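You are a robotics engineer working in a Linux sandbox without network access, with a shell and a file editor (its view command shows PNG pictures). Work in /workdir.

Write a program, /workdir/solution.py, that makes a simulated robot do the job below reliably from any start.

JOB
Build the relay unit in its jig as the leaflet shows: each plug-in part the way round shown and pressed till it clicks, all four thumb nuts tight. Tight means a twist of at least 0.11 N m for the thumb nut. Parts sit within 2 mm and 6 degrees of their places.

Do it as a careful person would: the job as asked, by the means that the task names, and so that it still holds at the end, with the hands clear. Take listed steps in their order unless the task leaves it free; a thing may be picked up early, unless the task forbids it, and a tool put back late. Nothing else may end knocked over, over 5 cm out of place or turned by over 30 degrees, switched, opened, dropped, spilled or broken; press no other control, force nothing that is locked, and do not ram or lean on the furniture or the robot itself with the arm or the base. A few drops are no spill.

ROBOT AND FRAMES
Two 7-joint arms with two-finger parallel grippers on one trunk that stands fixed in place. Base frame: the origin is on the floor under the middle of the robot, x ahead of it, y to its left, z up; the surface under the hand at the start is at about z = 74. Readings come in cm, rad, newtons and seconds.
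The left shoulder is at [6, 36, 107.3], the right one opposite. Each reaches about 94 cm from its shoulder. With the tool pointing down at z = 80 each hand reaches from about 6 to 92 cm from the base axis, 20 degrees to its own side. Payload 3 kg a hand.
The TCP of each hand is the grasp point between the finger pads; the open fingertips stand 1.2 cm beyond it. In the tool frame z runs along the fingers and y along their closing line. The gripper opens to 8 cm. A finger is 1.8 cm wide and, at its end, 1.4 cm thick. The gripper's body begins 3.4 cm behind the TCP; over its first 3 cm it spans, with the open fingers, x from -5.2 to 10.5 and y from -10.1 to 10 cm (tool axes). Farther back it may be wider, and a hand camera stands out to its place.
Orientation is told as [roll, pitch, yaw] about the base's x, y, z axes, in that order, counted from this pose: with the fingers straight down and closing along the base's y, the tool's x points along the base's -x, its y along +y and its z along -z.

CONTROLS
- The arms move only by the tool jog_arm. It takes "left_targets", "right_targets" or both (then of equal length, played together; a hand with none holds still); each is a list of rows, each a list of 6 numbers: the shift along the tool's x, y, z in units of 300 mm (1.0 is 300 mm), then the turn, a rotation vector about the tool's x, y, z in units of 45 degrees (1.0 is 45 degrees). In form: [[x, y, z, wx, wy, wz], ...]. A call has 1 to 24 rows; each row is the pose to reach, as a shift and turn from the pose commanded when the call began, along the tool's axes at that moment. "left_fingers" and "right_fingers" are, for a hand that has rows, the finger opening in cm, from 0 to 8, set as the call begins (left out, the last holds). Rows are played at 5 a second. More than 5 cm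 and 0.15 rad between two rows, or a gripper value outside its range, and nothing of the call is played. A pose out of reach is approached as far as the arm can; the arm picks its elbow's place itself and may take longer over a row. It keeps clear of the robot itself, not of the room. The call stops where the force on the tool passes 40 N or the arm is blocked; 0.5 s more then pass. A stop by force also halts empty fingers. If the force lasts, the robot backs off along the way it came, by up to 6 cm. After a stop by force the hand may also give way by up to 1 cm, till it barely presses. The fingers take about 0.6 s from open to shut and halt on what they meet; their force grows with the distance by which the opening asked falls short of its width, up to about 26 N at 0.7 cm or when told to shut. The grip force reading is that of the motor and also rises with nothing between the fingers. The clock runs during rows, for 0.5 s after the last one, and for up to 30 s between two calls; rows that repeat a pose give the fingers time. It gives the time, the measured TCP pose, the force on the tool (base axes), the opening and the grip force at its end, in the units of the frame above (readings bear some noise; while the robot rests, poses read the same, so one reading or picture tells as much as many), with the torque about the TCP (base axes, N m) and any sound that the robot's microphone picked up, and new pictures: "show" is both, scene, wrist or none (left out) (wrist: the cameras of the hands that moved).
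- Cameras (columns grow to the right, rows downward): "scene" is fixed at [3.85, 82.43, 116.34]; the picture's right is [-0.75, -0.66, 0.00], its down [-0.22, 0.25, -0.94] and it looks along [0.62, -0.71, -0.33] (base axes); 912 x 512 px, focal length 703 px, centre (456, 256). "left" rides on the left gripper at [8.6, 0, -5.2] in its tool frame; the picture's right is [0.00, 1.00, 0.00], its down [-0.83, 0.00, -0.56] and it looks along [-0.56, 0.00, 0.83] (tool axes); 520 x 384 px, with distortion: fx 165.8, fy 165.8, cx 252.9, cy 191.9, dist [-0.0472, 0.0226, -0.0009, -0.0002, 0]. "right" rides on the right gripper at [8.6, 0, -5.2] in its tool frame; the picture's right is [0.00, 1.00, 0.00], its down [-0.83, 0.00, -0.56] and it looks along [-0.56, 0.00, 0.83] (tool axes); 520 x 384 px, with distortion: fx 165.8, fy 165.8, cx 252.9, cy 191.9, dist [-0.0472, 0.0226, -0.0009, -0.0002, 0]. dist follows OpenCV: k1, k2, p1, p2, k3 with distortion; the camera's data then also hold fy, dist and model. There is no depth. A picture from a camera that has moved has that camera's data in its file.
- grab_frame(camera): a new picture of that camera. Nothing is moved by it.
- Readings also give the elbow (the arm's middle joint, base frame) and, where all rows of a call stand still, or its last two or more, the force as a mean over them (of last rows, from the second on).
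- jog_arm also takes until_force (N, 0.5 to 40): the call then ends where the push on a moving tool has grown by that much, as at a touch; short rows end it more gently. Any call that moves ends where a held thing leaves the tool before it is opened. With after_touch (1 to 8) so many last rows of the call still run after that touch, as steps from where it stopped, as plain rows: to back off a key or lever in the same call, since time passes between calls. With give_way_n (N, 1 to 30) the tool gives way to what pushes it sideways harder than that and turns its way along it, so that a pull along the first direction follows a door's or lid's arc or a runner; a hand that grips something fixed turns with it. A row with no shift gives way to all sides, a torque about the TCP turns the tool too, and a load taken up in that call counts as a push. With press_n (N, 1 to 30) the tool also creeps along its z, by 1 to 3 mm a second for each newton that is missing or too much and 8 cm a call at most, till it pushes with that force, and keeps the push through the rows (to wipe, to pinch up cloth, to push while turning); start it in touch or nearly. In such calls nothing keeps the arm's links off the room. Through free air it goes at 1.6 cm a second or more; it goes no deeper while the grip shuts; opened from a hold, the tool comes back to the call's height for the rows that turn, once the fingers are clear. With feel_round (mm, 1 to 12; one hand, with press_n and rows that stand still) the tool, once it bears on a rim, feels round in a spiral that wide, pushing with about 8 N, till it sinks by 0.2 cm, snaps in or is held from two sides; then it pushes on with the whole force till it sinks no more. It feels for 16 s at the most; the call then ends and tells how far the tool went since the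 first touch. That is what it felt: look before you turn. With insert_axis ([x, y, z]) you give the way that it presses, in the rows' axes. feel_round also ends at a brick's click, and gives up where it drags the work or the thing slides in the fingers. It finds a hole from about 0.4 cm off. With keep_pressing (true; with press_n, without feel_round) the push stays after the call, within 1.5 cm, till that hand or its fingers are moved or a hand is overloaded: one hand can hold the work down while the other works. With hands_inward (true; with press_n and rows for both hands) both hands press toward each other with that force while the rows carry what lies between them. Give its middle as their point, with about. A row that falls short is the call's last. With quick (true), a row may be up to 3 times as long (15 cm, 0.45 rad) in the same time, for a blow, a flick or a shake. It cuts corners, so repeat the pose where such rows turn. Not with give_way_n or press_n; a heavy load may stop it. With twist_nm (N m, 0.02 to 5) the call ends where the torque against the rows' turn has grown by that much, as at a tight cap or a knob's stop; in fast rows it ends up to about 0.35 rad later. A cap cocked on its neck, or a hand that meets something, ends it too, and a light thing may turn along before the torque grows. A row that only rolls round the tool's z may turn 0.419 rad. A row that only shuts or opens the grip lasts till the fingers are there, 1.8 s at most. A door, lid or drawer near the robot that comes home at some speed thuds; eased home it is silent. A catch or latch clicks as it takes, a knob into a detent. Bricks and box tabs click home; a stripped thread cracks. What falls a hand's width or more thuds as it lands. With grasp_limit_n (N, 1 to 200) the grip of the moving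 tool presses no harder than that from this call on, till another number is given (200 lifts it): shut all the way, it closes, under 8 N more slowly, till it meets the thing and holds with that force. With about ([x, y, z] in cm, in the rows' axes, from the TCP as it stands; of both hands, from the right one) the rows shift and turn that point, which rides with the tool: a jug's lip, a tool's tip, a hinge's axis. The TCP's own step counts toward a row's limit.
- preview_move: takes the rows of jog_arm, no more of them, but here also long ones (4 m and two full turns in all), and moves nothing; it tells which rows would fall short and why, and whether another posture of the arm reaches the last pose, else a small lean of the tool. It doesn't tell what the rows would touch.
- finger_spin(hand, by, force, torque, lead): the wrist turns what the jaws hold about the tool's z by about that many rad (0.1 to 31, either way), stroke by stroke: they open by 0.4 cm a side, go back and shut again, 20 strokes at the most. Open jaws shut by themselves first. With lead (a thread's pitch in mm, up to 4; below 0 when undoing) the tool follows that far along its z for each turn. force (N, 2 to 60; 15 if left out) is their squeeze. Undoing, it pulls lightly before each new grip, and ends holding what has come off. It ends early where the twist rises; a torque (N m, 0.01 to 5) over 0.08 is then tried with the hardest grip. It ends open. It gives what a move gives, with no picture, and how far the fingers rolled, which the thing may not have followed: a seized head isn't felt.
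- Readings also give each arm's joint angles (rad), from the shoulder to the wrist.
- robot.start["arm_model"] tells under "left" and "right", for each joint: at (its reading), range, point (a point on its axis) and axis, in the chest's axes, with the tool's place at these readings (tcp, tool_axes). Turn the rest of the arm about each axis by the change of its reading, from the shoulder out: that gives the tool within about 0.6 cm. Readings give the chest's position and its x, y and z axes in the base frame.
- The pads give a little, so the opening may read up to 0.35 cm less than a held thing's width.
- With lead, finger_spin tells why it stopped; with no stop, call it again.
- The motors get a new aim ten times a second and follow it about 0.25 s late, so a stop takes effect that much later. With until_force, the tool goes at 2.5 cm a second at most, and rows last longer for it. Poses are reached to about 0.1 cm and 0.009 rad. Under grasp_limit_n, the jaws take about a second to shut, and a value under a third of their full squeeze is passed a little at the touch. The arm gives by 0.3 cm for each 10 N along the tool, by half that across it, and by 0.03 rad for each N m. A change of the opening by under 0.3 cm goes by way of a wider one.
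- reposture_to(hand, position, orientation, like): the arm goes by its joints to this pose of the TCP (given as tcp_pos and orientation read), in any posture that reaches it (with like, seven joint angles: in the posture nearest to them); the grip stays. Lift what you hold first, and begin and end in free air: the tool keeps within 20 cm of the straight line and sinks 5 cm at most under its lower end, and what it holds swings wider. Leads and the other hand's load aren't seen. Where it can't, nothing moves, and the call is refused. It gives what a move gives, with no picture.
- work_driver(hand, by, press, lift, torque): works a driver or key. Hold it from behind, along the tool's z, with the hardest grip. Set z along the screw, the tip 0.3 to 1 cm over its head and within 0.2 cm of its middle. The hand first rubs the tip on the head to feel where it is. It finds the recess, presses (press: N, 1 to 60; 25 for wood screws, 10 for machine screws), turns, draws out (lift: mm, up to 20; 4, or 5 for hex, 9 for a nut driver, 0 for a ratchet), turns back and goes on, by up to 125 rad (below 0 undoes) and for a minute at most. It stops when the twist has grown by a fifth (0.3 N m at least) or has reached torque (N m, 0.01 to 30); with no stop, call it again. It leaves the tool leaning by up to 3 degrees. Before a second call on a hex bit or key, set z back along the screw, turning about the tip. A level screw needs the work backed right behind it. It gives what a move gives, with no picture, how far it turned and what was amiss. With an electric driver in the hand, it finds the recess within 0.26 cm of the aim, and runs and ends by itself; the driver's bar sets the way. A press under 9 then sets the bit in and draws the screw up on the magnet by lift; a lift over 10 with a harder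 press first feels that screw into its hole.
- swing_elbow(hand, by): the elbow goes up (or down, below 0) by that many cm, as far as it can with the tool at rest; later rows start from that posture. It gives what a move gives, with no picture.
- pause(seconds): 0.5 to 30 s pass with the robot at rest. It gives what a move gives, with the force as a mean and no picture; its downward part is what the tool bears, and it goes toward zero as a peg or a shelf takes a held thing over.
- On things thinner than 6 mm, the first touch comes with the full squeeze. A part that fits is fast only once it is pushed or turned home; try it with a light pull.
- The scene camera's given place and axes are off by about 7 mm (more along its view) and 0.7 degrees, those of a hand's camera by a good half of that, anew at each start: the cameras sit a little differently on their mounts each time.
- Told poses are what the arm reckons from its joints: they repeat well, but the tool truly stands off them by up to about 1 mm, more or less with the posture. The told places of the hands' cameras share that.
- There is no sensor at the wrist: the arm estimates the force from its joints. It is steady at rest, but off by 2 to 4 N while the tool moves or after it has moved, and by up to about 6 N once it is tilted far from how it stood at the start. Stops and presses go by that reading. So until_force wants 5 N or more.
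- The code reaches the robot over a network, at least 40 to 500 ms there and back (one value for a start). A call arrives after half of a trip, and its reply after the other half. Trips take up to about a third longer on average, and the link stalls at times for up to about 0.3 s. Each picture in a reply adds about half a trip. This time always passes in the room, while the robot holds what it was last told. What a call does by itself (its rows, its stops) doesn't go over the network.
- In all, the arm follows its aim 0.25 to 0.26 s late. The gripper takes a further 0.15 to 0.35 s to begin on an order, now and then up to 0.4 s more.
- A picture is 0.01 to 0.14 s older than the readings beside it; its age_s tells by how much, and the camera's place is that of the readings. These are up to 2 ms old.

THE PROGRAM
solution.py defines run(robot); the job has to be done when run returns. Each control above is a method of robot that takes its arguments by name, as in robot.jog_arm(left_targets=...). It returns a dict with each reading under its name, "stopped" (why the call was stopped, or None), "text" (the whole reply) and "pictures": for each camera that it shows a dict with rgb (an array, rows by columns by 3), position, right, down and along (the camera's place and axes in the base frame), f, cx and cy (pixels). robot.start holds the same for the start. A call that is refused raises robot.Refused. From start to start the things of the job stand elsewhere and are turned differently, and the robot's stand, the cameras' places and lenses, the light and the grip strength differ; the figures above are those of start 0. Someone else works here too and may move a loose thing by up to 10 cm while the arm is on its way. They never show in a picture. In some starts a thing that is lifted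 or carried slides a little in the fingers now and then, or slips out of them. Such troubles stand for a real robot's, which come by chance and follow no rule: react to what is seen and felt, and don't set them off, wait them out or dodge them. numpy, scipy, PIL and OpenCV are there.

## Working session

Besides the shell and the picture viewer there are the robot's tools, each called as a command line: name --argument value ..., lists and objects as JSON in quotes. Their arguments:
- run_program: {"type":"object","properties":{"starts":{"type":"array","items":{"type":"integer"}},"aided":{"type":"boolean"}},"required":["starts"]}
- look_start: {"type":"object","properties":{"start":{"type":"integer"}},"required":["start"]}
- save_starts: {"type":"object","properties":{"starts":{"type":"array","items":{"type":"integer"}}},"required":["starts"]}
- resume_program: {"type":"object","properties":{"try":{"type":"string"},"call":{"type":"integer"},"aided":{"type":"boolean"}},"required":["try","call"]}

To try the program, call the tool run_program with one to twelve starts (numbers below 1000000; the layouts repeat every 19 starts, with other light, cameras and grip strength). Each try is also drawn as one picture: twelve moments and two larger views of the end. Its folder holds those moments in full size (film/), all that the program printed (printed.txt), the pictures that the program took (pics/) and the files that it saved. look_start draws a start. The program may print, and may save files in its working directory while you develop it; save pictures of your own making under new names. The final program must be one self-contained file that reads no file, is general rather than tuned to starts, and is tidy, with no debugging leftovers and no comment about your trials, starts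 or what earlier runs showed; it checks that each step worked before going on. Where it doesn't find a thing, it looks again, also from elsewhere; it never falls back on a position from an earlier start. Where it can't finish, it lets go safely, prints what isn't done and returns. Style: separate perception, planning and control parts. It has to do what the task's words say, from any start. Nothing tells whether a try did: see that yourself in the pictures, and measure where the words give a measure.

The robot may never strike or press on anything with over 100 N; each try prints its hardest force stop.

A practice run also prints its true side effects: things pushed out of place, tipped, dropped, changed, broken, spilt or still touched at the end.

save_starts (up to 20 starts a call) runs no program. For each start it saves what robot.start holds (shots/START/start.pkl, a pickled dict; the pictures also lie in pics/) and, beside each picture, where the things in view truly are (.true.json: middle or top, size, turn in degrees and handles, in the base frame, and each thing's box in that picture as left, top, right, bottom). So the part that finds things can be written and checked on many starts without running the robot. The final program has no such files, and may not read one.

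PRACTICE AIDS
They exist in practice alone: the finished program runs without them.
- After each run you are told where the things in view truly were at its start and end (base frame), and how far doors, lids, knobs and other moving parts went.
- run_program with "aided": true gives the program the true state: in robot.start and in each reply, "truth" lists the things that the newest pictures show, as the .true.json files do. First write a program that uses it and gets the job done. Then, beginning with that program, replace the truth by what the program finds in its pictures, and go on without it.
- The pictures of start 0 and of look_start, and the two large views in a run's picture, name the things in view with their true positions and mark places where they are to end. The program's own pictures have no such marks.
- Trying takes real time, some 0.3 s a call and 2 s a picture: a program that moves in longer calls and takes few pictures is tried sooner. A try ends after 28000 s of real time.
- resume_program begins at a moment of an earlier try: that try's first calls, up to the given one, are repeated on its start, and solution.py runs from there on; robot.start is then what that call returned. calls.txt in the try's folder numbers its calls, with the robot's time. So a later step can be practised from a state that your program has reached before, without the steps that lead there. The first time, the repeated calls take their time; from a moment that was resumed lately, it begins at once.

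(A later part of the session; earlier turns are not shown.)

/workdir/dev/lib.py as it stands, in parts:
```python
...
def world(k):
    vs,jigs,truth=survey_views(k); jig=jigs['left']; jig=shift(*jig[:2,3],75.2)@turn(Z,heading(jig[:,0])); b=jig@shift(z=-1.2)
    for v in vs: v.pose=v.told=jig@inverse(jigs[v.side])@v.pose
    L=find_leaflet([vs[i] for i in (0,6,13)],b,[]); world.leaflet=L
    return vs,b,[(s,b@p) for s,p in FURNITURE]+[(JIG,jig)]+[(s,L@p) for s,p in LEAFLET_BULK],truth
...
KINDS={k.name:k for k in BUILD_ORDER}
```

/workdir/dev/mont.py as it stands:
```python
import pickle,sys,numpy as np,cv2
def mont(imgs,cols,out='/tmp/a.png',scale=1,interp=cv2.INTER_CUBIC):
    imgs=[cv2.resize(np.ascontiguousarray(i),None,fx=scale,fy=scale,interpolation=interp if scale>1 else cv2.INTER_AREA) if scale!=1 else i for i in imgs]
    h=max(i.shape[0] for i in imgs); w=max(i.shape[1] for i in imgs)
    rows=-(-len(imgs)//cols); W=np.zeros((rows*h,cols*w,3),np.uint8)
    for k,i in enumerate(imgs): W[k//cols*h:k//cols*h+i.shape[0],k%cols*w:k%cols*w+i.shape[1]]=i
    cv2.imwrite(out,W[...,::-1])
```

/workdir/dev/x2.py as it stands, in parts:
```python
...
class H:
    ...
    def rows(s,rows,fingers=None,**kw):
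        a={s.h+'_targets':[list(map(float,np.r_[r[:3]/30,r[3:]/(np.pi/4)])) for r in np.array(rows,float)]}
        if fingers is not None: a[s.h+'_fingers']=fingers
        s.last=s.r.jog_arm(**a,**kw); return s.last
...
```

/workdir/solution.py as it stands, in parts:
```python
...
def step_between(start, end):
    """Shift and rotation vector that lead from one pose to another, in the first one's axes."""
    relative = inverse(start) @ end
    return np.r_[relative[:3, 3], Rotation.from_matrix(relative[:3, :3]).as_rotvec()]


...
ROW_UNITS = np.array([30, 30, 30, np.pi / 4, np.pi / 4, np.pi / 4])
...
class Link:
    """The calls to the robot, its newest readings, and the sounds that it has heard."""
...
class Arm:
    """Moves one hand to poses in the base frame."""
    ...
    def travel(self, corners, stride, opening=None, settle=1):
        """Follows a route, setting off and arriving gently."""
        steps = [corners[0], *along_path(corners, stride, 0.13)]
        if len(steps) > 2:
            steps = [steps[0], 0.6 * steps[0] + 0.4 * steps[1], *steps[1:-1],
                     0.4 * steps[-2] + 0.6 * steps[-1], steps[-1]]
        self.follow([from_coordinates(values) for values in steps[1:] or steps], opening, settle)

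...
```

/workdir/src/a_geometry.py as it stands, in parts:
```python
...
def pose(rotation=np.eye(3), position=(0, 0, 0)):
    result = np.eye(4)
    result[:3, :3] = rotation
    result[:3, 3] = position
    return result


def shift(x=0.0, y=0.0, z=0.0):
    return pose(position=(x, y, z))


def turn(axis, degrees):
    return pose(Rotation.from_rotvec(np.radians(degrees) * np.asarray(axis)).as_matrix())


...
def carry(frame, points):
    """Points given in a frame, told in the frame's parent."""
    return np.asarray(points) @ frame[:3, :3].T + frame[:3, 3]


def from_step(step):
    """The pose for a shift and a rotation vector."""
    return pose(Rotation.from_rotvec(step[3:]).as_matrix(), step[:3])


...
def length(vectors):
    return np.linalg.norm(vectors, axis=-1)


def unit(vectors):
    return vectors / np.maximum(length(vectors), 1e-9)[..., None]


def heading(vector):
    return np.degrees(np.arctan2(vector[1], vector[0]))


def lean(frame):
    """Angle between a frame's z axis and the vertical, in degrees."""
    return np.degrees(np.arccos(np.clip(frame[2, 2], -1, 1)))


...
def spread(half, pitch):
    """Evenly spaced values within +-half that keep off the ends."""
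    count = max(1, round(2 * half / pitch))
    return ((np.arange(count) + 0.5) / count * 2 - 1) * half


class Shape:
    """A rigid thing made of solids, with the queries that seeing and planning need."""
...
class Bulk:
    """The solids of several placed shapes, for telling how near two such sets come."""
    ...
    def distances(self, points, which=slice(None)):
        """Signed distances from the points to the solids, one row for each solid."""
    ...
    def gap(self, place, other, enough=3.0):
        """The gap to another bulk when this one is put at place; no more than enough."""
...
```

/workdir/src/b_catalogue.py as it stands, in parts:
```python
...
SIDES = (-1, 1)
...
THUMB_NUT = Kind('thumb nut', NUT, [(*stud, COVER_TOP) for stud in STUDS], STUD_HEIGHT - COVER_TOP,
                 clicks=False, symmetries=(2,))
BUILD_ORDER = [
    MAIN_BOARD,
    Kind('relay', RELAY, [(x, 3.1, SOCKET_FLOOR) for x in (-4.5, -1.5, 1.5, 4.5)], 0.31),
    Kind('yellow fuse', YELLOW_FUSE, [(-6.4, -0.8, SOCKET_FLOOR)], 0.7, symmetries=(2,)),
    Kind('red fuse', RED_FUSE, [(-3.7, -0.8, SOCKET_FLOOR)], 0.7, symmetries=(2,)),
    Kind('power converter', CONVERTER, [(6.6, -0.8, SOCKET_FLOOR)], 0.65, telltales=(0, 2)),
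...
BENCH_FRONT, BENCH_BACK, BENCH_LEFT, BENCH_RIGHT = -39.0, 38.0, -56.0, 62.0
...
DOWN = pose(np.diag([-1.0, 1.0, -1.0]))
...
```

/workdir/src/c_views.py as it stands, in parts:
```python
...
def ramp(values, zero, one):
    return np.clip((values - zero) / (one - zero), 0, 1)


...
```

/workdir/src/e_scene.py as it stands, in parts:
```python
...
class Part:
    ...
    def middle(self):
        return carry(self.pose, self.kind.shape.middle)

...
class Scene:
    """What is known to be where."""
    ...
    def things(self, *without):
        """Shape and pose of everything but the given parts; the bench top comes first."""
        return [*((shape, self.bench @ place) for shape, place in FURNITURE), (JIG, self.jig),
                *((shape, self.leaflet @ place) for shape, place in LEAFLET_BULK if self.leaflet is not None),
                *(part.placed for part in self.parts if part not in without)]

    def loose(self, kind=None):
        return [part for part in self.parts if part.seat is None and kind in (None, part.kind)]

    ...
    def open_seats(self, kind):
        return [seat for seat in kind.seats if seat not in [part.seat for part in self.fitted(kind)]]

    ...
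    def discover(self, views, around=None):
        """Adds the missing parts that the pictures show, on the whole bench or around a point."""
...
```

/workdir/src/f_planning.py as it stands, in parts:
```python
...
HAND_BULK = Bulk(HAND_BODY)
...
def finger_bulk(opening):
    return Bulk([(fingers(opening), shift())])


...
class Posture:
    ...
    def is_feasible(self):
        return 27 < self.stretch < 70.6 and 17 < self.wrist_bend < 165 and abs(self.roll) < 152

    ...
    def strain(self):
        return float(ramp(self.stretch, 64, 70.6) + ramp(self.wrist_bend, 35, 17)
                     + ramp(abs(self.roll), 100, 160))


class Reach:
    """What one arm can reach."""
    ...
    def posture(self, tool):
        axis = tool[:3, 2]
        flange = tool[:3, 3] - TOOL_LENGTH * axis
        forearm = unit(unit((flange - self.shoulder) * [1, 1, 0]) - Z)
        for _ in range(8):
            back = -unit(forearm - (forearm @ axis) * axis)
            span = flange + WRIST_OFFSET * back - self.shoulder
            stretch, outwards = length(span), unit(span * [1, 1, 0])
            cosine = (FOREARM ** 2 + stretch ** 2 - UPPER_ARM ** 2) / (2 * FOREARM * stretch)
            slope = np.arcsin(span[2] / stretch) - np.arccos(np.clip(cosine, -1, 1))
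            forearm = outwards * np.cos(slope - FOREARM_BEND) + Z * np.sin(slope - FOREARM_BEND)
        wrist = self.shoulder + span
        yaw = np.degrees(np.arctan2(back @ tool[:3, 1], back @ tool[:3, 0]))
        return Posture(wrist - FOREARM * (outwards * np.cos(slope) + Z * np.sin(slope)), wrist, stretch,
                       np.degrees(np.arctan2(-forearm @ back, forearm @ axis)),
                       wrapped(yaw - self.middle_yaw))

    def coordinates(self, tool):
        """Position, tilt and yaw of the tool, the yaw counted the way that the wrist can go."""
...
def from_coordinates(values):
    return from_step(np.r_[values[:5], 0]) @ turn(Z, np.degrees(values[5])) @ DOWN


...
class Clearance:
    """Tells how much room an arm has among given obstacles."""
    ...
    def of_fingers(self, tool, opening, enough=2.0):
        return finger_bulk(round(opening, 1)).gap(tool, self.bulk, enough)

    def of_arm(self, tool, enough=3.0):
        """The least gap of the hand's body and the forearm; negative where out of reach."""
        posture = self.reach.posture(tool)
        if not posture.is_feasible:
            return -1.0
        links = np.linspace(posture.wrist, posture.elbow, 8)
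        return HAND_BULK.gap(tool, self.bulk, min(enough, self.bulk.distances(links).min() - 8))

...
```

```bash
cd /workdir && cat > src/g_grips.py <<'E'


FINGERTIP, RELEASE_SLACK = 1.2, 0.4
PAD_POINTS = np.array([(x, 0, 0.33 + z) for x in spread(0.8, 0.2) for z in spread(0.87, 0.1)])


@dataclass(eq=False)
class Grip:
    """A way to hold a part: the tool's pose in the part's frame, and how deep the fingers reach."""
    tool: np.ndarray
    width: float
    depth: float
    cost: float


@dataclass
class Transfer:
    """A plan to take a part to its seat or, with no seat, to a spot where it is easier to grip."""
    side: str
    part: Part
    grip: Grip
    goal: np.ndarray
    cost: float
    seat: tuple = None


def grip_yaws(kind):
    return range(0, 360, 15 if kind.is_round else 90)


@functools.lru_cache(None)
def grips(kind, yaw, pitch):
    """The ways to hold a part's handle from one direction, the firmest first."""
    if kind.is_round and yaw:
        return [Grip(turn(Z, yaw) @ grip.tool, grip.width, grip.depth, grip.cost) for grip in grips(kind, 0, pitch)]
    half = kind.handle.half[[1, 0, 2] if yaw % 180 == 90 else [0, 1, 2]]
    handle, facing, result = shift(*kind.handle.centre) @ turn(Z, yaw), turn(Y, pitch) @ DOWN, []
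    surface = (half / np.maximum(abs(facing[:3, 2]), 1e-6)).min()
    for depth, aside in itertools.product((1.5, 1.2, 0.9, 0.75, 0.6, 0.4), (0, -0.4, 0.4, -0.8, 0.8, -1.2, 1.2)):
        local = facing @ shift(aside, 0, depth - surface - FINGERTIP)
        contact = (abs(carry(local, PAD_POINTS)) < half).all(1).mean()
        off_axis = aside and (kind.is_plate or kind.is_round and abs(np.cos(np.radians(pitch))) > 0.8)
        if contact > 0.1 and depth <= 2 * surface + 0.01 and not off_axis:
            result.append(Grip(handle @ local, 2 * half[1], depth, 0.8 / contact + abs(aside)))
    if kind.is_plate:
        plate = Bulk([(Shape([solid for solid in kind.shape.solids if solid is not kind.handle], 50), shift())])
        result = [grip for grip in result if finger_bulk(round(grip.width + 1.4, 1)).gap(grip.tool, plate) > 0.18]
    return sorted(result, key=lambda grip: grip.cost)


def clears_level(tool, opening, level):
    """Whether the whole hand stays above a level."""
    return ((HAND_BULK.points @ tool[2, :3]).min() + tool[2, 3] > level + 0.25
            and (finger_bulk(round(opening, 1)).points @ tool[2, :3]).min() + tool[2, 3] > level + 0.1)


class TransferPlanner:
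    """Works out how one arm can take one part, and bring it to a seat or set it down somewhere else."""

    def __init__(self, reach, scene, part, also_avoid=(), ignore=()):
        self.reach, self.scene, self.part, self.kind = reach, scene, part, part.kind
        self.clearance = Clearance(reach, [*scene.things(part, *ignore), *also_avoid])
        self.far_side = float(ramp(-reach.sign * part.middle[1], -10, 30))

    def arm_cost(self, tool):
        """How awkward it is for the arm to come to a pose and leave it; inf where it can't."""
        room = np.inf
        for each in (tool, tool @ shift(z=-3.5), shift(z=4) @ tool):
            room = min(room, self.clearance.of_arm(each, 1.2))
            if room < 0.25:
                return np.inf
        return 2 * ramp(room, 1.2, 0.25) + self.reach.posture(tool).strain

    def finger_room(self, tool, opening):
        if not (clears_level(tool, opening, self.scene.bench[2, 3]) and self.reach.posture(tool).is_feasible):
            return 0.0
        return min(self.clearance.of_fingers(tool @ shift(z=-back), opening, 0.6) for back in (0, 1.5))

    def opening_for(self, grip):
        """The widest handy opening with which to come down round the part."""
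        tool = self.part.pose @ grip.tool
        enough = min(self.finger_room(tool, grip.width + 0.5) - 0.03, 0.25)
        return grip.width + next((slack for slack in (1.4, 0.9)
                                  if self.finger_room(tool, grip.width + slack) > enough), 0.5)

    def pick_cost(self, grip):
        tool = self.part.pose @ grip.tool
        room = self.finger_room(tool, grip.width + 0.5)
        cost = self.arm_cost(tool) + ramp(room, 0.35, 0.1) if room > 0.1 else np.inf
        return cost + ramp(self.opening_for(grip) - grip.width, 1.4, 0.5) if np.isfinite(cost) else cost

    def put_cost(self, tool, width):
        room = self.finger_room(tool, width + RELEASE_SLACK)
        return self.arm_cost(tool) + ramp(room, 0.4, 0.1) if room > 0.08 else np.inf

    def cheapest(self, choices, destination, limit):
        """The best of the first workable choices. Each is a cost, a grip, and more to find its destination."""
        best, workable = None, 0
        for cost, grip, *more in sorted(choices, key=lambda choice: choice[0] + choice[1].cost):
            cost += grip.cost + self.far_side
            if cost >= limit or workable >= (40 if best else 150):
                break
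            cost += self.pick_cost(grip)
            workable += np.isfinite(cost)
            if cost < limit:
                extra, goal, seat = destination(grip, *more)
                if cost + extra < limit:
                    best = Transfer(self.reach.side, self.part, grip, goal, cost + extra, seat)
                    limit = best.cost - 0.05
        return best

    def to_seat(self, limit=np.inf):
        """The best transfer straight to an open seat, if one costs less than the limit."""
        kind = self.kind
        spins = range(0, 360, 15 if kind.is_round else 180 if kind.symmetries else 360)
        goals = [(self.scene.jig @ shift(*seat) @ turn(Z, spin), seat)
                 for seat in self.scene.open_seats(kind) for spin in spins]

        @functools.lru_cache(None)
        def cost_at(numbers, width):
            tool = np.reshape(numbers, (4, 4))
            passed = [tool @ turn(Z, roll) for roll in (-60, 60)] if kind is THUMB_NUT else [shift(z=kind.entry) @ tool]
            return self.put_cost(tool, width) + sum(map(self.arm_cost, passed)) / 2

        def destination(grip):
            return min(((cost_at(tuple((goal @ grip.tool).round(3).ravel()), grip.width), goal, seat)
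                        for goal, seat in goals), key=lambda option: option[0])

        most_lean = 0 if kind is THUMB_NUT else 40 if kind.is_plate else 20
        choices = [(abs(pitch) / 5, grip) for pitch in range(-most_lean, most_lean + 1, 10)
                   for yaw in grip_yaws(kind) for grip in grips(kind, yaw, pitch) if grip.cost < 2.6]
        return self.cheapest(choices, destination, limit) if lean(self.part.pose) < 50 else None

    def free_spots(self, wanted):
        """Points on the bench in front of the jig with the wanted room round them, the handiest first."""
        spots = np.array([(x, y, 0) for x in range(-39, 43, 3) for y in range(-31, -12, 3)], float)
        spots = spots[np.argsort(length(spots - (-4 * self.reach.sign, -17, 0)))]
        spots = carry(self.scene.bench, spots[spots[:, 1] - self.kind.shape.radius > BENCH_FRONT])
        room = Bulk(self.scene.things(self.part)[1:]).distances(spots + 0.3 * Z).min(0)
        return spots[room > min(wanted, room.max() - 1.5)][:14]

    def set_down(self, spots, grip, rest):
        """A free pose for the part, turned by rest and then about the vertical, and what it costs."""
        rest = shift(z=-Bulk([(self.kind.shape, rest)]).low[2]) @ rest
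        best = np.inf, None, None
        yaws = [self.reach.sign * yaw + 90 - heading((rest @ grip.tool)[:3, 1])
                for yaw in (-90, -60, -120, 0, -30, 30, 60, 90, -150)
                if clears_level(rest @ grip.tool, grip.width, 0)]
        for count, (spot, yaw) in enumerate(itertools.product(spots, yaws)):
            goal = shift(*spot) @ turn(Z, yaw) @ rest
            tool = goal @ grip.tool
            if unit((tool[:3, 3] - self.reach.shoulder) * [1, 1, 0]) @ tool[:3, 2] < 0.55:
                best = min(best, (self.put_cost(tool, grip.width) + 0.02 * count, goal, None), key=lambda each: each[0])
            if best[0] < 0.02 * count or np.isfinite(best[0]) and count > 2 * len(yaws):
                break
        return best

    def approaches(self, most_lean, step):
        """Yaw and pitch of the grips that come from above, with the hand's lean and how awkward that is."""
        for yaw, pitch in itertools.product(grip_yaws(self.kind), range(-180, 180, step)):
            facing = self.part.pose @ turn(Z, yaw) @ turn(Y, pitch)
            if lean(facing) < most_lean:
                yield yaw, pitch, lean(facing) / 30 + 6 * abs(facing[2, 1])

    def to_upright(self, limit=np.inf):
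        """The best transfer that stands the part upright in the open; one on its head is laid on its side."""
        tipped = lean(self.part.pose)
        tilts = (90, 94) if tipped > 135 else (0,) if tipped < 50 else (0, 10, 20, 28) if self.kind is THUMB_NUT else (0, 4)
        choices = [(cost + (abs(pitch) - tilt) / 30 + (tilt - tilts[0]) / 8, grip,
                    turn(Y, -np.sign(pitch) * tilt) @ turn(Z, -yaw))
                   for yaw, pitch, cost in self.approaches(62, 6 if tipped < 50 else 3) for tilt in tilts
                   if 0 <= abs(pitch) - tilt < 66 for grip in grips(self.kind, yaw, pitch)]
        spots = self.free_spots(self.kind.shape.radius + (3 if tipped < 50 else 6))
        return self.cheapest(choices, functools.partial(self.set_down, spots), limit)

    def to_open(self, limit=np.inf):
        """The best transfer that lays the part, on the side that it lies on, where there is much room."""
        upwards = max((sign * axis for axis in self.part.pose[:3, :3].T for sign in SIDES), key=lambda axis: axis[2])
        swing = np.cross(upwards, Z)
        rest = from_step(np.r_[0, 0, 0, unit(swing) * np.arcsin(length(swing))]) @ pose(self.part.pose[:3, :3])
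        choices = [(2 * cost, grip, rest) for yaw, pitch, cost in self.approaches(56, 6)
                   for grip in grips(self.kind, yaw, pitch)]
        spots = [spot for spot in self.free_spots(13) if length(spot - self.part.middle) > 5]
        return self.cheapest(choices, functools.partial(self.set_down, spots), limit)


def in_the_way(scene, part, place):
    """The loose parts that a part would meet between a pose and 6 cm above it."""
    bulk = Bulk([(part.kind.shape, shift())])
    return [other for other in scene.loose() if other is not part and length(other.middle - place[:3, 3]) < 24
            and any(bulk.gap(shift(z=rise) @ place, Bulk([other.placed]), 0.5) < -0.03
                    for rise in np.arange(0.5, 6, 0.35))]


def plan_transfer(scene, kind, planners_for):
    """The next move towards fitting a part of this kind, or None. planners_for gives one for each arm."""
    def first_possible(parts, methods, ignore=()):
        planners = [planner for part in parts for planner in planners_for(part, ignore)]
        for method in methods:
            best = None
            for planner in planners:
                best = method(planner, best.cost if best else np.inf) or best
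            if best:
                return best
        return None

    aside = TransferPlanner.to_upright, TransferPlanner.to_open
    onward, parts = (TransferPlanner.to_seat, *aside), scene.loose(kind)
    transfer = first_possible(parts, onward)
    if transfer:
        blocking = [other for place in (transfer.part.pose, transfer.goal)
                    for other in in_the_way(scene, transfer.part, place)]
        return first_possible(blocking, aside) or transfer
    near = {other: Bulk([other.placed]).distances([part.middle for part in parts]).min()
            for other in scene.loose() if other.kind is not kind}
    blocking = [other for other in sorted(near, key=near.get, reverse=True) if near[other] < 13]
    if not first_possible(parts, onward, blocking):
        return None
    for other in list(blocking):
        if first_possible(parts, onward, [each for each in blocking if each is not other]):
            blocking.remove(other)
    return first_possible(blocking, aside)
E
cat > dev/t_plan.py <<'E'
import sys; sys.path.insert(0,'/workdir/dev')
from lib import *
def load(k):
    f='/tmp/scene%d.pkl'%k
    if not os.path.exists(f):
        vs,b,known,truth=world(k); sc=Scene(b@shift(z=1.2)); sc.leaflet=world.leaflet; sc.discover(vs)
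        pickle.dump((sc.jig,sc.leaflet,[(p.kind.name,p.pose) for p in sc.parts]),open(f,'wb'))
    j,l,P=pickle.load(open(f,'rb')); sc=Scene(j); sc.leaflet=l; sc.parts=[Part(KINDS[n],p) for n,p in P]
    st=pickle.load(open('/workdir/shots/%d/start.pkl'%k,'rb')); return sc,[Reach(s,st) for s in ('left','right')]
if __name__=='__main__':
  for k in map(int,sys.argv[1:]):
    sc,R=load(k); out=[]; t00=time.time()
    for kind in BUILD_ORDER:
        n=0
        while sc.open_seats(kind) and n<8:
            n+=1; t0=time.time(); t=plan_transfer(sc,kind,lambda p,ig:[TransferPlanner(r,sc,p,[],ig) for r in R]) if sc.loose(kind) else None
            if t is None: out.append('NONE:%s%s %.0fs'%(kind.name,[(p.middle.round(1),round(lean(p.pose))) for p in sc.loose(kind)],time.time()-t0)); break
            a,c=(180-lean(q@t.grip.tool) for q in (t.part.pose,t.goal))
            if t.cost>6 or not t.seat or c>5 or time.time()-t0>6: out.append('%s%s:%s c%.1f(%.1f) %d/%d %.0fs'%('' if t.seat else '*',t.part.kind.name.split()[-1],t.side[0],t.cost,t.grip.cost,round(a),round(c),time.time()-t0))
            t.part.pose=t.goal if t.seat or lean(t.goal)>40 else shift(*t.goal[:2,3],74)@turn(Z,heading(t.goal[:,0])); t.part.seat=t.seat
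    print(k,len(sc.parts),'%.0fs'%(time.time()-t00),' | '.join(out),flush=True)
E
(timeout 560 python3 dev/t_plan.py 0 1 2 3 4 5 6 > /tmp/p1.txt 2>&1 &) ; timeout 560 python3 dev/t_plan.py 9 11 12 13 14 15 17 8; sleep 5; cat /tmp/p1.txt
```

```text
9 20 31s *relay:l c4.5(1.8) 24/24 1s | *relay:l c6.0(3.5) 12/12 3s | *relay:r c8.4(2.3) 30/56 2s | *fuse:l c10.8(3.9) 27/59 1s | fuse:r c3.8(0.9) 10/10 0s | spacer:r c3.6(1.3) 10/10 1s | spacer:r c3.8(1.3) 10/10 1s | *nut:r c3.8(1.8) 6/6 4s
11 20 42s *fuse:l c4.5(1.8) 0/0 6s | spacer:r c3.9(1.3) 10/10 3s | spacer:r c4.0(1.3) 10/10 1s | NONE:spacer[(array([ 62.8, -18.4,  74.6]), 90)] 8s | *nut:r c4.0(1.8) 12/12 3s
12 20 25s board:l c6.3(0.9) 16/20 0s | plug:l c6.3(2.2) 10/10 2s | *plug:l c11.3(4.2) 30/56 2s | *nut:r c4.5(1.8) 18/18 4s
13 20 28s *board:l c3.8(1.2) 17/18 1s | *relay:l c6.1(1.8) 18/18 2s | *fuse:l c13.6(7.2) 51/35 1s | spacer:r c5.0(1.3) 10/10 1s | *nut:r c2.9(1.5) 0/0 4s
14 20 27s relay:l c4.1(0.9) 10/10 1s | spacer:r c4.1(1.3) 10/10 1s | *nut:r c3.4(1.8) 12/12 6s | *nut:r c3.5(1.8) 6/6 3s
15 20 27s *relay:r c7.1(3.5) 6/6 3s | *relay:l c8.3(2.3) 30/56 2s | *nut:r c3.9(1.8) 6/6 5s | *nut:r c8.4(3.5) 12/6 3s
17 20 33s *relay:l c3.8(1.9) 6/6 4s | converter:l c4.0(1.1) 10/10 0s | spacer:r c3.6(1.3) 10/10 1s
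8 20 28s NONE:main board[(array([92.8, 23.1, 75.5]), 0)] 1s | relay:l c8.9(2.5) 10/10 1s | *relay:l c13.2(3.9) 33/59 1s | fuse:l c7.9(2.6) 10/10 1s | *nut:r c6.7(3.5) 11/18 2s
0 20 31s relay:l c4.7(1.5) 10/10 1s | *relay:r c4.4(1.8) 24/24 3s | NONE:relay[(array([76.8, 32.1, 74.7]), 90)] 3s | spacer:l c5.2(1.3) 10/10 1s
1 20 48s NONE:power converter[(array([89.5,  7. , 75.3]), 0)] 6s | *nut:l c3.5(1.5) 0/0 4s | *nut:l c3.1(1.5) 0/0 4s | *nut:l c3.1(1.5) 0/0 4s | *nut:l c3.1(1.5) 0/0 4s | *nut:l c3.1(1.5) 0/0 4s
2 20 40s spacer:r c4.0(1.3) 10/10 1s | *nut:l c3.8(1.5) 0/0 5s | *nut:l c3.1(1.5) 0/0 3s | *nut:l c3.1(1.5) 0/0 3s | *nut:l c3.1(1.5) 0/0 4s | *nut:l c3.1(1.5) 0/0 4s
3 20 34s *relay:l c11.1(2.1) 60/60 2s | relay:l c4.8(0.9) 10/10 1s | *fuse:l c3.0(1.8) 6/6 2s | *nut:r c3.5(1.8) 12/12 5s | *nut:r c4.5(1.8) 6/6 5s
4 20 42s *relay:l c3.8(1.5) 18/18 1s | *fuse:r c6.1(2.2) 6/6 4s | *plug:l c11.7(4.0) 51/35 1s | *nut:r c3.5(1.8) 12/12 8s | *nut:r c4.1(1.8) 6/6 6s | *nut:r c5.3(2.3) 24/24 4s
```

```bash
cd /workdir && cat /tmp/p1.txt | tail -2; cat > dev/map.py <<'E'
import sys; sys.path.insert(0,'/workdir/dev')
from t_plan import *
COL=dict(orange=(240,130,40),red=(220,40,40),yellow=(230,210,40),brass=(190,160,70),green=(40,160,70),purple=(130,70,200),blue=(40,80,220),black=(20,20,20),dark=(70,70,70),white=(255,255,255),grey=(160,160,160),motley=(200,170,170),any=(170,200,210))
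def draw_map(things,label='',s=4.6):
    im=np.full((int(82*s),int(130*s),3),(120,140,160),np.uint8); S=[]
    for sh,p in things:
        for so in sh.solids: P=carry(p,so.skeleton); S.append((P[:,2].max(),P,so.colour))
    for z,P,c in sorted(S,key=lambda e:e[0]):
        h=cv2.convexHull(np.int32(np.c_[65-P[:,1],105-P[:,0]]*s*8)); cv2.fillConvexPoly(im,h,COL.get(c,(0,0,0)),cv2.LINE_AA,3)
    for y in (36,-36): cv2.circle(im,(int((65-y)*s),int(99*s)),int(79.4*s),(255,255,0),1)
    cv2.putText(im,label,(5,25),0,.8,(0,0,0),2); return im
if __name__=='__main__':
    mont([draw_map(load(int(k))[0].things()[2:],k) for k in sys.argv[1:]],3)
E
cat dev/mont.py; python3 dev/map.py 0 1 2 3 8 11
```

```text
3 20 34s *relay:l c11.1(2.1) 60/60 2s | relay:l c4.8(0.9) 10/10 1s | *fuse:l c3.0(1.8) 6/6 2s | *nut:r c3.5(1.8) 12/12 5s | *nut:r c4.5(1.8) 6/6 5s
4 20 42s *relay:l c3.8(1.5) 18/18 1s | *fuse:r c6.1(2.2) 6/6 4s | *plug:l c11.7(4.0) 51/35 1s | *nut:r c3.5(1.8) 12/12 8s | *nut:r c4.1(1.8) 6/6 6s | *nut:r c5.3(2.3) 24/24 4s
import pickle,sys,numpy as np,cv2
def mont(imgs,cols,out='/tmp/a.png',scale=1,interp=cv2.INTER_CUBIC):
    imgs=[cv2.resize(np.ascontiguousarray(i),None,fx=scale,fy=scale,interpolation=interp if scale>1 else cv2.INTER_AREA) if scale!=1 else i for i in imgs]
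    h=max(i.shape[0] for i in imgs); w=max(i.shape[1] for i in imgs)
    rows=-(-len(imgs)//cols); W=np.zeros((rows*h,cols*w,3),np.uint8)
    for k,i in enumerate(imgs): W[k//cols*h:k//cols*h+i.shape[0],k%cols*w:k%cols*w+i.shape[1]]=i
    cv2.imwrite(out,W[...,::-1])
```

View /tmp/a.png

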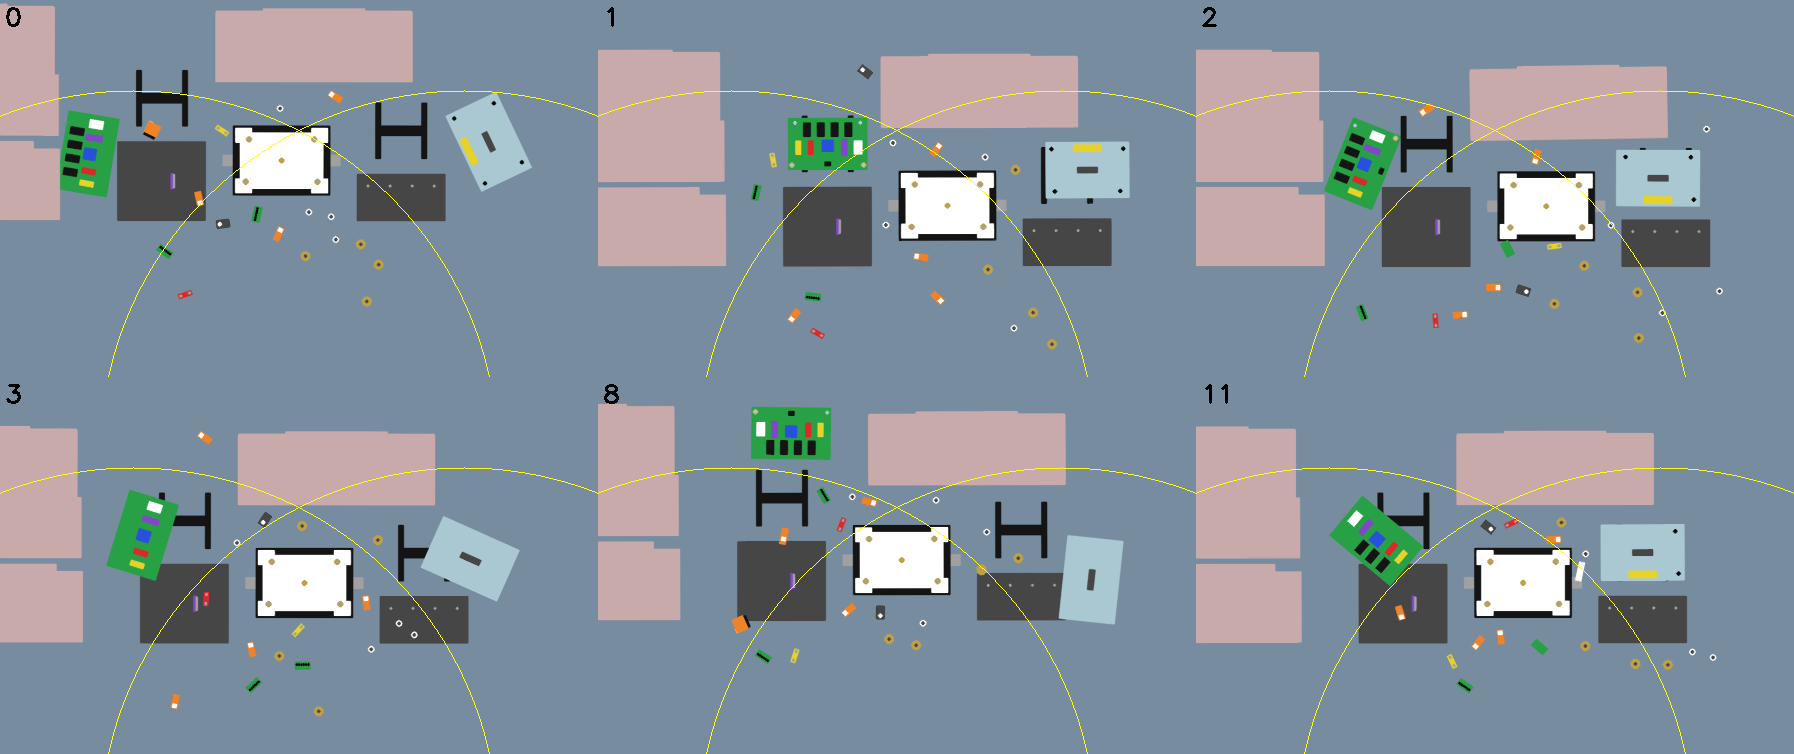

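```bash
cd /workdir && cat > /tmp/d2.py <<'E'
import sys; sys.path.insert(0,'/workdir/dev')
from t_plan import *
sc,R=load(1); st=pickle.load(open('shots/0/start.pkl','rb')); print(np.array(st['arm_model']['left']['range']).T,np.array(st['arm_model']['right']['range']).T,R[0].middle_yaw,R[1].middle_yaw)
for k,name in ((1,'power converter'),(8,'main board')):
    sc,R=load(k); p=sc.loose(KINDS[name])[0]; pl=TransferPlanner(R[0],sc,p); out=[]
    for yaw,pitch,c in pl.approaches(66,6):
        for g in grips(p.kind,yaw,pitch)[:12]:
            T=p.pose@g.tool; q=R[0].posture(T)
            out.append((q.stretch,q.roll,q.wrist_bend,yaw,pitch,g.cost,HAND_BULK.gap(T,pl.clearance.bulk),pl.clearance.of_fingers(T,g.width+.5)))
    out=np.array(sorted(out)); _,i=np.unique(out[:,3:5],axis=0,return_index=True); print(k,heading(p.pose[:,0])); print(out[np.sort(i)][:16].round(1))
sc,R=load(1)
for kind in BUILD_ORDER[:-1]:
    for p,s in zip(sc.loose(kind),kind.seats): p.pose=sc.jig@shift(*s); p.seat=s
p=sc.loose()[0]
for r in R:
  pl=TransferPlanner(r,sc,p)
  for s in THUMB_NUT.seats:
    print([round(pl.clearance.of_arm(sc.jig@shift(*s)@grips(THUMB_NUT,y,0)[0].tool),1) for y in range(0,360,30)])
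print([(g.depth,g.cost) for g in grips(THUMB_NUT,0,0)])
E
python3 /tmp/d2.py
```

```text
[[-2.862 -1.728 -2.862  0.105 -2.862 -0.576 -3.648]
 [ 2.862  1.728  2.862  3.037  2.862  3.124  2.077]] [[-2.862 -1.728 -2.862  0.105 -2.862 -0.576 -3.648]
 [ 2.862  1.728  2.862  3.037  2.862  3.124  2.077]] -45.000105229574864 45.000105229574864
1 -37.02211897104396
[[  70.1   -7.8    5.4    0.   -54.     2.3   -1.2    1. ]
 [  70.1  172.2    5.4  180.    54.     2.3   -1.2    1. ]
 [  70.2 -176.1    8.2  180.    48.     2.7   -1.3    1.1]
 [  70.2    3.9    8.2    0.   -48.     2.7   -1.3    1.1]
 [  70.3  152.3    7.8  180.    60.     2.1   -1.1    0.9]
 [  70.3  -27.7    7.8    0.   -60.     2.1   -1.1    0.9]
 [  70.4  128.    14.6  180.    66.     2.5   -1.2    0.9]
 [  70.4  -52.    14.6    0.   -66.     2.5   -1.2    0.9]
 [  70.7   -6.2   16.7    0.   -42.     3.2   -1.2    1.3]
 [  70.7  173.8   16.7  180.    42.     3.2   -1.2    1.3]
 [  71.2 -174.9   23.7  180.    36.     3.5   -1.2    1.4]
 [  71.2    5.1   23.7    0.   -36.     3.5   -1.2    1.4]
 [  72.  -164.6   36.4  180.    30.     3.    -1.2    0.4]
 [  72.    15.4   36.4    0.   -30.     3.    -1.2    0.4]
 [  73.  -160.7   43.2  180.    24.     2.9   -1.7    0.5]
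 [  73.    19.3   43.2    0.   -24.     2.9   -1.7    0.5]]
8 89.39251696977853
[[  69.1 -124.9   -3.4   90.    48.     5.7    1.6    1.7]
 [  69.1   55.1   -3.4  270.   -48.     5.7   -0.9    1.7]
 [  69.2 -111.7   -9.    90.    54.     4.2    1.     1.4]
 [  69.2   68.3   -9.   270.   -54.     4.2   -0.3    1.4]
 [  69.4 -117.8    6.    90.    42.     4.9    2.4    1.8]
 [  69.4   62.2    6.   270.   -42.     4.9    0.1    1.8]
 [  70.1 -113.3   15.8   90.    36.     4.2    3.     1.9]
 [  70.1   66.7   15.8  270.   -36.     4.2    1.3    1.9]
 [  70.9 -119.8   26.4   90.    30.     5.7    3.     2. ]
 [  70.9   60.2   26.4  270.   -30.     5.7    2.1    2. ]
 [  72.2 -123.7   42.7   90.    24.     4.2    3.     2. ]
 [  72.2   56.3   42.7  270.   -24.     4.2    3.     2. ]
 [  73.8 -125.    50.1   90.    18.     3.5    2.5    2. ]
 [  73.8   55.    50.1  270.   -18.     3.5    3.     2. ]
 [  75.6 -125.9   57.4   90.    12.     3.5    1.3    2. ]
 [  75.6   54.1   57.4  270.   -12.     3.5    3.     2. ]]
[3.0, 3.0, 3.0, 3.0, 3.0, 3.0, -1.0, -1.0, 3.0, 3.0, 3.0, 3.0]
[-1.0, -1.0, -1.0, -1.0, -1.0, -1.0, -1.0, -1.0, -1.0, -1.0, -1.0, -1.0]
[3.0, 3.0, 3.0, 3.0, 3.0, 3.0, -1.0, -1.0, 3.0, 3.0, 3.0, 3.0]
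[3.0, 3.0, 3.0, 3.0, 3.0, -1.0, -1.0, 3.0, 3.0, 3.0, 3.0, 3.0]
[-1.0, 3.0, 3.0, 3.0, 3.0, 3.0, 3.0, 3.0, 3.0, 3.0, 3.0, -1.0]
[3.0, 3.0, 3.0, 3.0, 3.0, 3.0, 3.0, 3.0, 3.0, 3.0, 3.0, -1.0]
[-1.0, 3.0, 3.0, 3.0, 3.0, 3.0, 3.0, 3.0, 3.0, 3.0, 3.0, -1.0]
[-1.0, 3.0, 3.0, 3.0, 3.0, 3.0, 3.0, 3.0, 3.0, 3.0, 3.0, -1.0]
[(0.9, np.float64(1.511111111111111)), (0.75, np.float64(1.942857142857143)), (0.6, np.float64(2.2666666666666666)), (0.4, np.float64(3.4000000000000004))]
```

```bash
cd /workdir && cat > /tmp/d3.py <<'E'
import sys; sys.path.insert(0,'/workdir/dev')
from t_plan import *
sc,R=load(2)
for kind in BUILD_ORDER[:-1]:
    for p,s in zip(sc.loose(kind),kind.seats): p.pose=sc.jig@shift(*s); p.seat=s
for n in range(5):
    t=plan_transfer(sc,THUMB_NUT,lambda p,ig:[TransferPlanner(r,sc,p,[],ig) for r in R]); print(t.side,t.seat,t.part.middle,t.goal[:3,3],t.cost)
    t.part.pose=t.goal; t.part.seat=t.seat
    if not t.seat: break
p=t.part
for r in R:
    pl=TransferPlanner(r,sc,p); s=sc.open_seats(THUMB_NUT)[0]
    print(s,[round(float(pl.pick_cost(grips(THUMB_NUT,y,0)[0])),1) for y in range(0,360,30)],[round(pl.clearance.of_arm(sc.jig@shift(*s)@grips(THUMB_NUT,y,0)[0].tool),1) for y in range(0,360,30)],[round(pl.finger_room(sc.jig@shift(*s)@grips(THUMB_NUT,y,0)[0].tool,2.4),1) for y in range(0,360,30)])
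E
python3 /tmp/d3.py
```

```text
left (-7.1, 4.6, 5.26) [ 47.314 -19.323  74.615] [64.851 -3.944 80.46 ] 2.3108559526302717
left (-7.8, -4.6, 5.26) [ 39.051 -12.831  74.628] [55.651 -3.245 80.46 ] 2.646328576026112
left (7.8, -4.6, 5.26) [ 31.618 -31.166  74.557] [ 55.652 -18.845  80.46 ] 3.209361967976346
left None [ 41.548 -30.891  74.589] [44.251 -8.046 74.01 ] 3.809341240584214
(7.1, 4.6, 5.26) [inf, 2.4, inf, inf, inf, 0.5, 0.5, 0.9, inf, inf, inf, 2.1] [-1.0, -1.0, -1.0, -1.0, -1.0, -1.0, -1.0, -1.0, -1.0, -1.0, -1.0, -1.0] [0.0, 0.0, 0.0, 0.0, 0.0, 0.0, 0.0, 0.0, 0.0, 0.0, 0.0, 0.0]
(7.1, 4.6, 5.26) [inf, inf, inf, inf, inf, inf, inf, inf, inf, inf, inf, inf] [3.0, 3.0, 3.0, 3.0, 3.0, 3.0, 3.0, 3.0, 3.0, 3.0, 3.0, -1.0] [0.4, 0.4, 0.4, 0.4, 0.4, 0.4, 0.4, 0.4, 0.4, 0.4, 0.4, 0.0]
```

```bash
cd /workdir && cat >> /tmp/d3.py <<'E'
print(p.pose)
for r in R:
    pl=TransferPlanner(r,sc,p)
    for y in (0,30,60,150):
        T=p.pose@grips(THUMB_NUT,y,0)[0].tool; print(r.side,y,r.posture(T),pl.finger_room(T,2.5),[pl.clearance.of_arm(e) for e in (T,T@shift(z=-3.5))])
E
python3 /tmp/d3.py | tail -12
```

```text
[[-1.     0.     0.    44.251]
 [-0.    -1.     0.    -8.046]
 [ 0.     0.     1.    74.01 ]
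 [ 0.     0.     0.     1.   ]]
left 0 Posture(elbow=array([ 22.824,  16.622, 127.482]), wrist=array([38.48 , -1.402, 96.29 ]), stretch=np.float64(50.73178710224703), wrist_bend=np.float64(25.331036026377962), roll=np.float64(-85.97862066523143)) 0.3899993896484375 [-0.014953017234802246, 3.0]
left 30 Posture(elbow=array([ 22.824,  16.622, 127.482]), wrist=array([38.48 , -1.402, 96.29 ]), stretch=np.float64(50.73178710224703), wrist_bend=np.float64(25.331036026377962), roll=np.float64(-55.97862066523143)) 0.3899993896484375 [0.3315733075141907, 2.46541428565979]
left 60 Posture(elbow=array([ 22.824,  16.622, 127.482]), wrist=array([38.48 , -1.402, 96.29 ]), stretch=np.float64(50.73178710224703), wrist_bend=np.float64(25.331036026377962), roll=np.float64(-25.978620665231432)) 0.3899993896484375 [0.18688106536865234, 2.0883824825286865]
left 150 Posture(elbow=array([ 22.824,  16.622, 127.482]), wrist=array([38.48 , -1.402, 96.29 ]), stretch=np.float64(50.73178710224703), wrist_bend=np.float64(25.331036026377962), roll=np.float64(64.02137933476857)) 0.3899993896484375 [3.0, 3.0]
right 0 Posture(elbow=array([ 23.472, -23.237, 131.729]), wrist=array([ 37.147, -13.239,  96.29 ]), stretch=np.float64(40.114846705452095), wrist_bend=np.float64(13.447832919927729), roll=np.float64(98.83063224634941)) 0.0 [-1.0, 3.0]
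right 30 Posture(elbow=array([ 23.472, -23.237, 131.729]), wrist=array([ 37.147, -13.239,  96.29 ]), stretch=np.float64(40.114846705452095), wrist_bend=np.float64(13.447832919927729), roll=np.float64(128.8306322463494)) 0.0 [-1.0, 2.46541428565979]
right 60 Posture(elbow=array([ 23.472, -23.237, 131.729]), wrist=array([ 37.147, -13.239,  96.29 ]), stretch=np.float64(40.114846705452095), wrist_bend=np.float64(13.447832919927729), roll=np.float64(158.83063224634935)) 0.0 [-1.0, -1.0]
right 150 Posture(elbow=array([ 23.472, -23.237, 131.729]), wrist=array([ 37.147, -13.239,  96.29 ]), stretch=np.float64(40.114846705452095), wrist_bend=np.float64(13.447832919927729), roll=np.float64(-111.16936775365062)) 0.0 [-1.0, 3.0]
```

```bash
cd /workdir && python3 - <<'E'
import re
s=open('src/f_planning.py').read()
s=s.replace("""        return 27 < self.stretch < 70.6 and 17 < self.wrist_bend < 165 and abs(self.roll) < 152""","""        return 27 < self.stretch < 71.2 and -12 < self.wrist_bend < 165 and abs(self.roll) < 152""")
s=s.replace("ramp(self.stretch, 64, 70.6) + ramp(self.wrist_bend, 35, 17)","ramp(self.stretch, 66, 71.2) + ramp(self.wrist_bend, 20, -12)")
s=s.replace("""        forearm = unit(unit((flange - self.shoulder) * [1, 1, 0]) - Z)
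        for _ in range(8):
            back = -unit(forearm - (forearm @ axis) * axis)
""","""        outwards = unit((flange - self.shoulder) * [1, 1, 0])
        forearm = unit(outwards - Z)
        for _ in range(8):
            ahead = forearm + 0.35 * ramp(forearm @ axis, 0.7, 0.95) * unit(outwards + Z)
            back = -unit(ahead - (ahead @ axis) * axis)
""")
open('src/f_planning.py','w').write(s)
E
cat > dev/x4.py <<'E'

import pickle
def run(robot):
    link=Link(robot); arms={s:Arm(link,s) for s in ('left','right')}; out=[]; rng=np.random.default_rng(1)
    def plain(arm,T): arm.travel([arm.reach.coordinates(arm.aim),arm.reach.coordinates(T)],4.5,settle=1)
    plain(arms['right'],shift(38,-58,102)@DOWN); L=arms['left']; plain(L,shift(60,20,92)@DOWN)
    for n in range(420):
        far=n%2
        while True:
            az=rng.uniform(-60,20); d=rng.uniform(76,90) if far else rng.uniform(25,65)
            T=shift(6,36,76)@turn(Z,az)@shift(d)
            a=rng.uniform(-70,70) if far else rng.uniform(-180,180); le=0 if rng.random()<.25 else rng.uniform(0,60)
            T=T@turn(Z,a)@turn(Y,-le)@turn(Z,rng.uniform(0,360))@DOWN; p=L.reach.posture(T)
            if abs(p.roll)<160 and (not far or 69.5<p.stretch<72.3): break
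        c0,c1=L.reach.coordinates(L.aim),L.reach.coordinates(T)
        P=[from_coordinates(c0+(c1-c0)*(k+1)/24) for k in range(24)]; rows=[]; prev=np.zeros(3)
        for q in P:
            s=step_between(L.aim,q); alt=s[3:]-2*np.pi*unit(s[3:])
            if length(alt-prev)<length(s[3:]-prev): s[3:]=alt
            prev=s[3:].copy(); rows.append((s/ROW_UNITS).tolist())
        try: r=robot.preview_move(left_targets=rows); out.append((T,r['text'],{k:v for k,v in r.items() if k not in('text','pictures')}))
        except robot.Refused as e: out.append((T,'REFUSED '+str(e),None))
    pickle.dump(out,open('prev.pkl','wb'))
E
cat src/*.py dev/x4.py > solution.py
```

```text
(no output)
```

run_program --starts '[1]' --aided true

```text
start 1: the program ran to its end; ended at 90 s after 422 calls; force stops 0; side effects: none; picture: runs/012_start1/film.png
truly, at the start (base frame, cm): main board middle [73.8, 15.0, 76.5], turned -90.0 degrees; long spacer middle [74.0, 0.9, 76.0], turned -76.0 degrees; long spacer middle [56.1, 2.4, 76.0], turned 71.0 degrees; long spacer middle [33.7, -25.4, 76.0], turned -97.0 degrees; long spacer middle [70.9, -19.2, 76.0], turned -19.0 degrees; guard cover middle [68.0, -41.4, 76.0], turned 90.0 degrees; plug-in relay middle [40.3, -8.8, 75.5], turned 138.0 degrees; plug-in relay middle [49.2, -5.2, 75.5], turned -10.0 degrees; plug-in relay middle [36.4, 22.4, 75.5], turned 52.0 degrees; plug-in relay middle [72.5, -8.6, 75.5], turned -124.0 degrees; red fuse middle [32.6, 17.3, 75.3], turned 150.0 degrees; yellow fuse middle [70.3, 26.9, 75.3], turned -80.0 degrees; logic card middle [55.8, 12.6, 76.2], turned -90.0 degrees; power converter middle [89.4, 6.9, 75.3], turned -38.0 degrees; terminal plug middle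 [40.6, 18.3, 75.2], turned 82.0 degrees; terminal plug middle [63.2, 30.6, 75.2], turned -13.0 degrees
truly, at the end (base frame, cm): main board middle [73.8, 15.0, 76.5], turned -90.0 degrees; long spacer middle [74.0, 0.9, 76.0], turned -76.0 degrees; long spacer middle [56.1, 2.4, 76.0], turned 71.0 degrees; long spacer middle [33.7, -25.4, 76.0], turned -97.0 degrees; long spacer middle [70.9, -19.2, 76.0], turned -19.0 degrees; guard cover middle [68.0, -41.4, 76.0], turned 90.0 degrees; plug-in relay middle [40.3, -8.8, 75.5], turned 138.0 degrees; plug-in relay middle [49.2, -5.2, 75.5], turned -10.0 degrees; plug-in relay middle [36.4, 22.4, 75.5], turned 52.0 degrees; plug-in relay middle [72.5, -8.6, 75.5], turned -124.0 degrees; red fuse middle [32.6, 17.3, 75.3], turned 150.0 degrees; yellow fuse middle [70.3, 26.9, 75.3], turned -80.0 degrees; logic card middle [55.8, 12.6, 76.2], turned -90.0 degrees; power converter middle [89.4, 6.9, 75.3], turned -38.0 degrees; terminal plug middle [40.6, 18.3, 75.2], turned 82.0 degrees; terminal plug middle [63.2, 30.6, 75.2], turned -13.0 degrees
```

```bash
cd /workdir && cat > /tmp/d4.py <<'E'
import sys; sys.path.insert(0,'/workdir/dev')
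from t_plan import *
import re,collections
sc,R=load(1); D=pickle.load(open('runs/012_start1/prev.pkl','rb'))
C=collections.Counter(re.sub(r'[-\d.]+','#',d[1])[-260:] for d in D)
for t,n in C.most_common(6): print(n,repr(t))
print([d for d in D if 'short' in d[1]][0][1:])
E
python3 /tmp/d4.py | cut -c1-1200
```

```text
406 'every row is in reach'
4 'left hand would fall short: row # (row #: the arm is stretched; short by # cm and # rad; no clear posture reaches the last pose from here; it does with the tool turned by [#, #, #] rad about the base axes)'
3 'left hand would fall short: row # (row #: the arm is stretched; short by # cm and # rad; no clear posture reaches the last pose from here)'
2 'left hand would fall short: row #, # (row #: joint # at its end (# is at the shoulder); short by # cm and # rad; no clear posture reaches the last pose from here; it does with the tool turned by [#, #, #] rad about the base axes)'
1 "left hand would fall short: row # (row #: the arm would meet the robot's body; short by # cm and # rad; no clear posture reaches the last pose from here; it does with the tool turned by [#, #, #] rad about the base axes)"
1 "left hand would fall short: row #, # (row #: the arm would meet the robot's body; short by # cm and # rad; no clear posture reaches the last pose from here; it does with the tool turned by [#, #, #] rad about the base axes)"
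('left hand would fall short: row 23, 24 (row 23: joint 5 at its end (1 is at the shoulder); short by 1.1 cm and 0.052 rad; no clear posture reaches the last pose from here; it does with the tool turned by [-0.192, -0.175, -0.017] rad about the base axes)', {'stopped': None, 'left hand would fall short': 'row 23, 24 (row 23: joint 5 at its end (1 is at the shoulder); short by 1.1 cm and 0.052 rad; no clear posture reaches the last pose from here; it does with the tool turned by [-0.192, -0.175, -0.017] rad about the base axes)', 'truth': [{'name': 'main board', 'centre': [73.8, 15.0, 76.5], 'size': [17.0, 11.0, 3.0], 'yaw': -90.0, 'tilt': 0, 'foot_top_z': [75.0, 78.0]}, {'name': 'long spacer', 'centre': [74.0, 0.9, 76.0], 'size': [1.2, 1.2, 4.0], 'yaw': -76.0, 'tilt': 0, 'foot_top_z': [74.0, 78.0]}, {'name': 'long spacer', 'centre': [56.1, 2.4, 76.0], 'size': [1.2, 1.2, 4.0], 'yaw': 71.0, 'tilt': 0, 'foot_top_z': [74.0, 78.0]}, {'name': 'long spacer', 'centre': [33.7, -25.4, 76.0], 'size': [1.2, 1.2, 4.0], 'yaw': -97.0, 'tilt': 0, 'foot_top_z': [74.0, 78.0]}, {'name': 'long spacer', 'centre': [70.9, -19.2, 76.0], 'size': [1.2, 1.2, 4.0], 'yaw': -19.0, 'tilt': 0, 'foot_top_z': [74.0
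```

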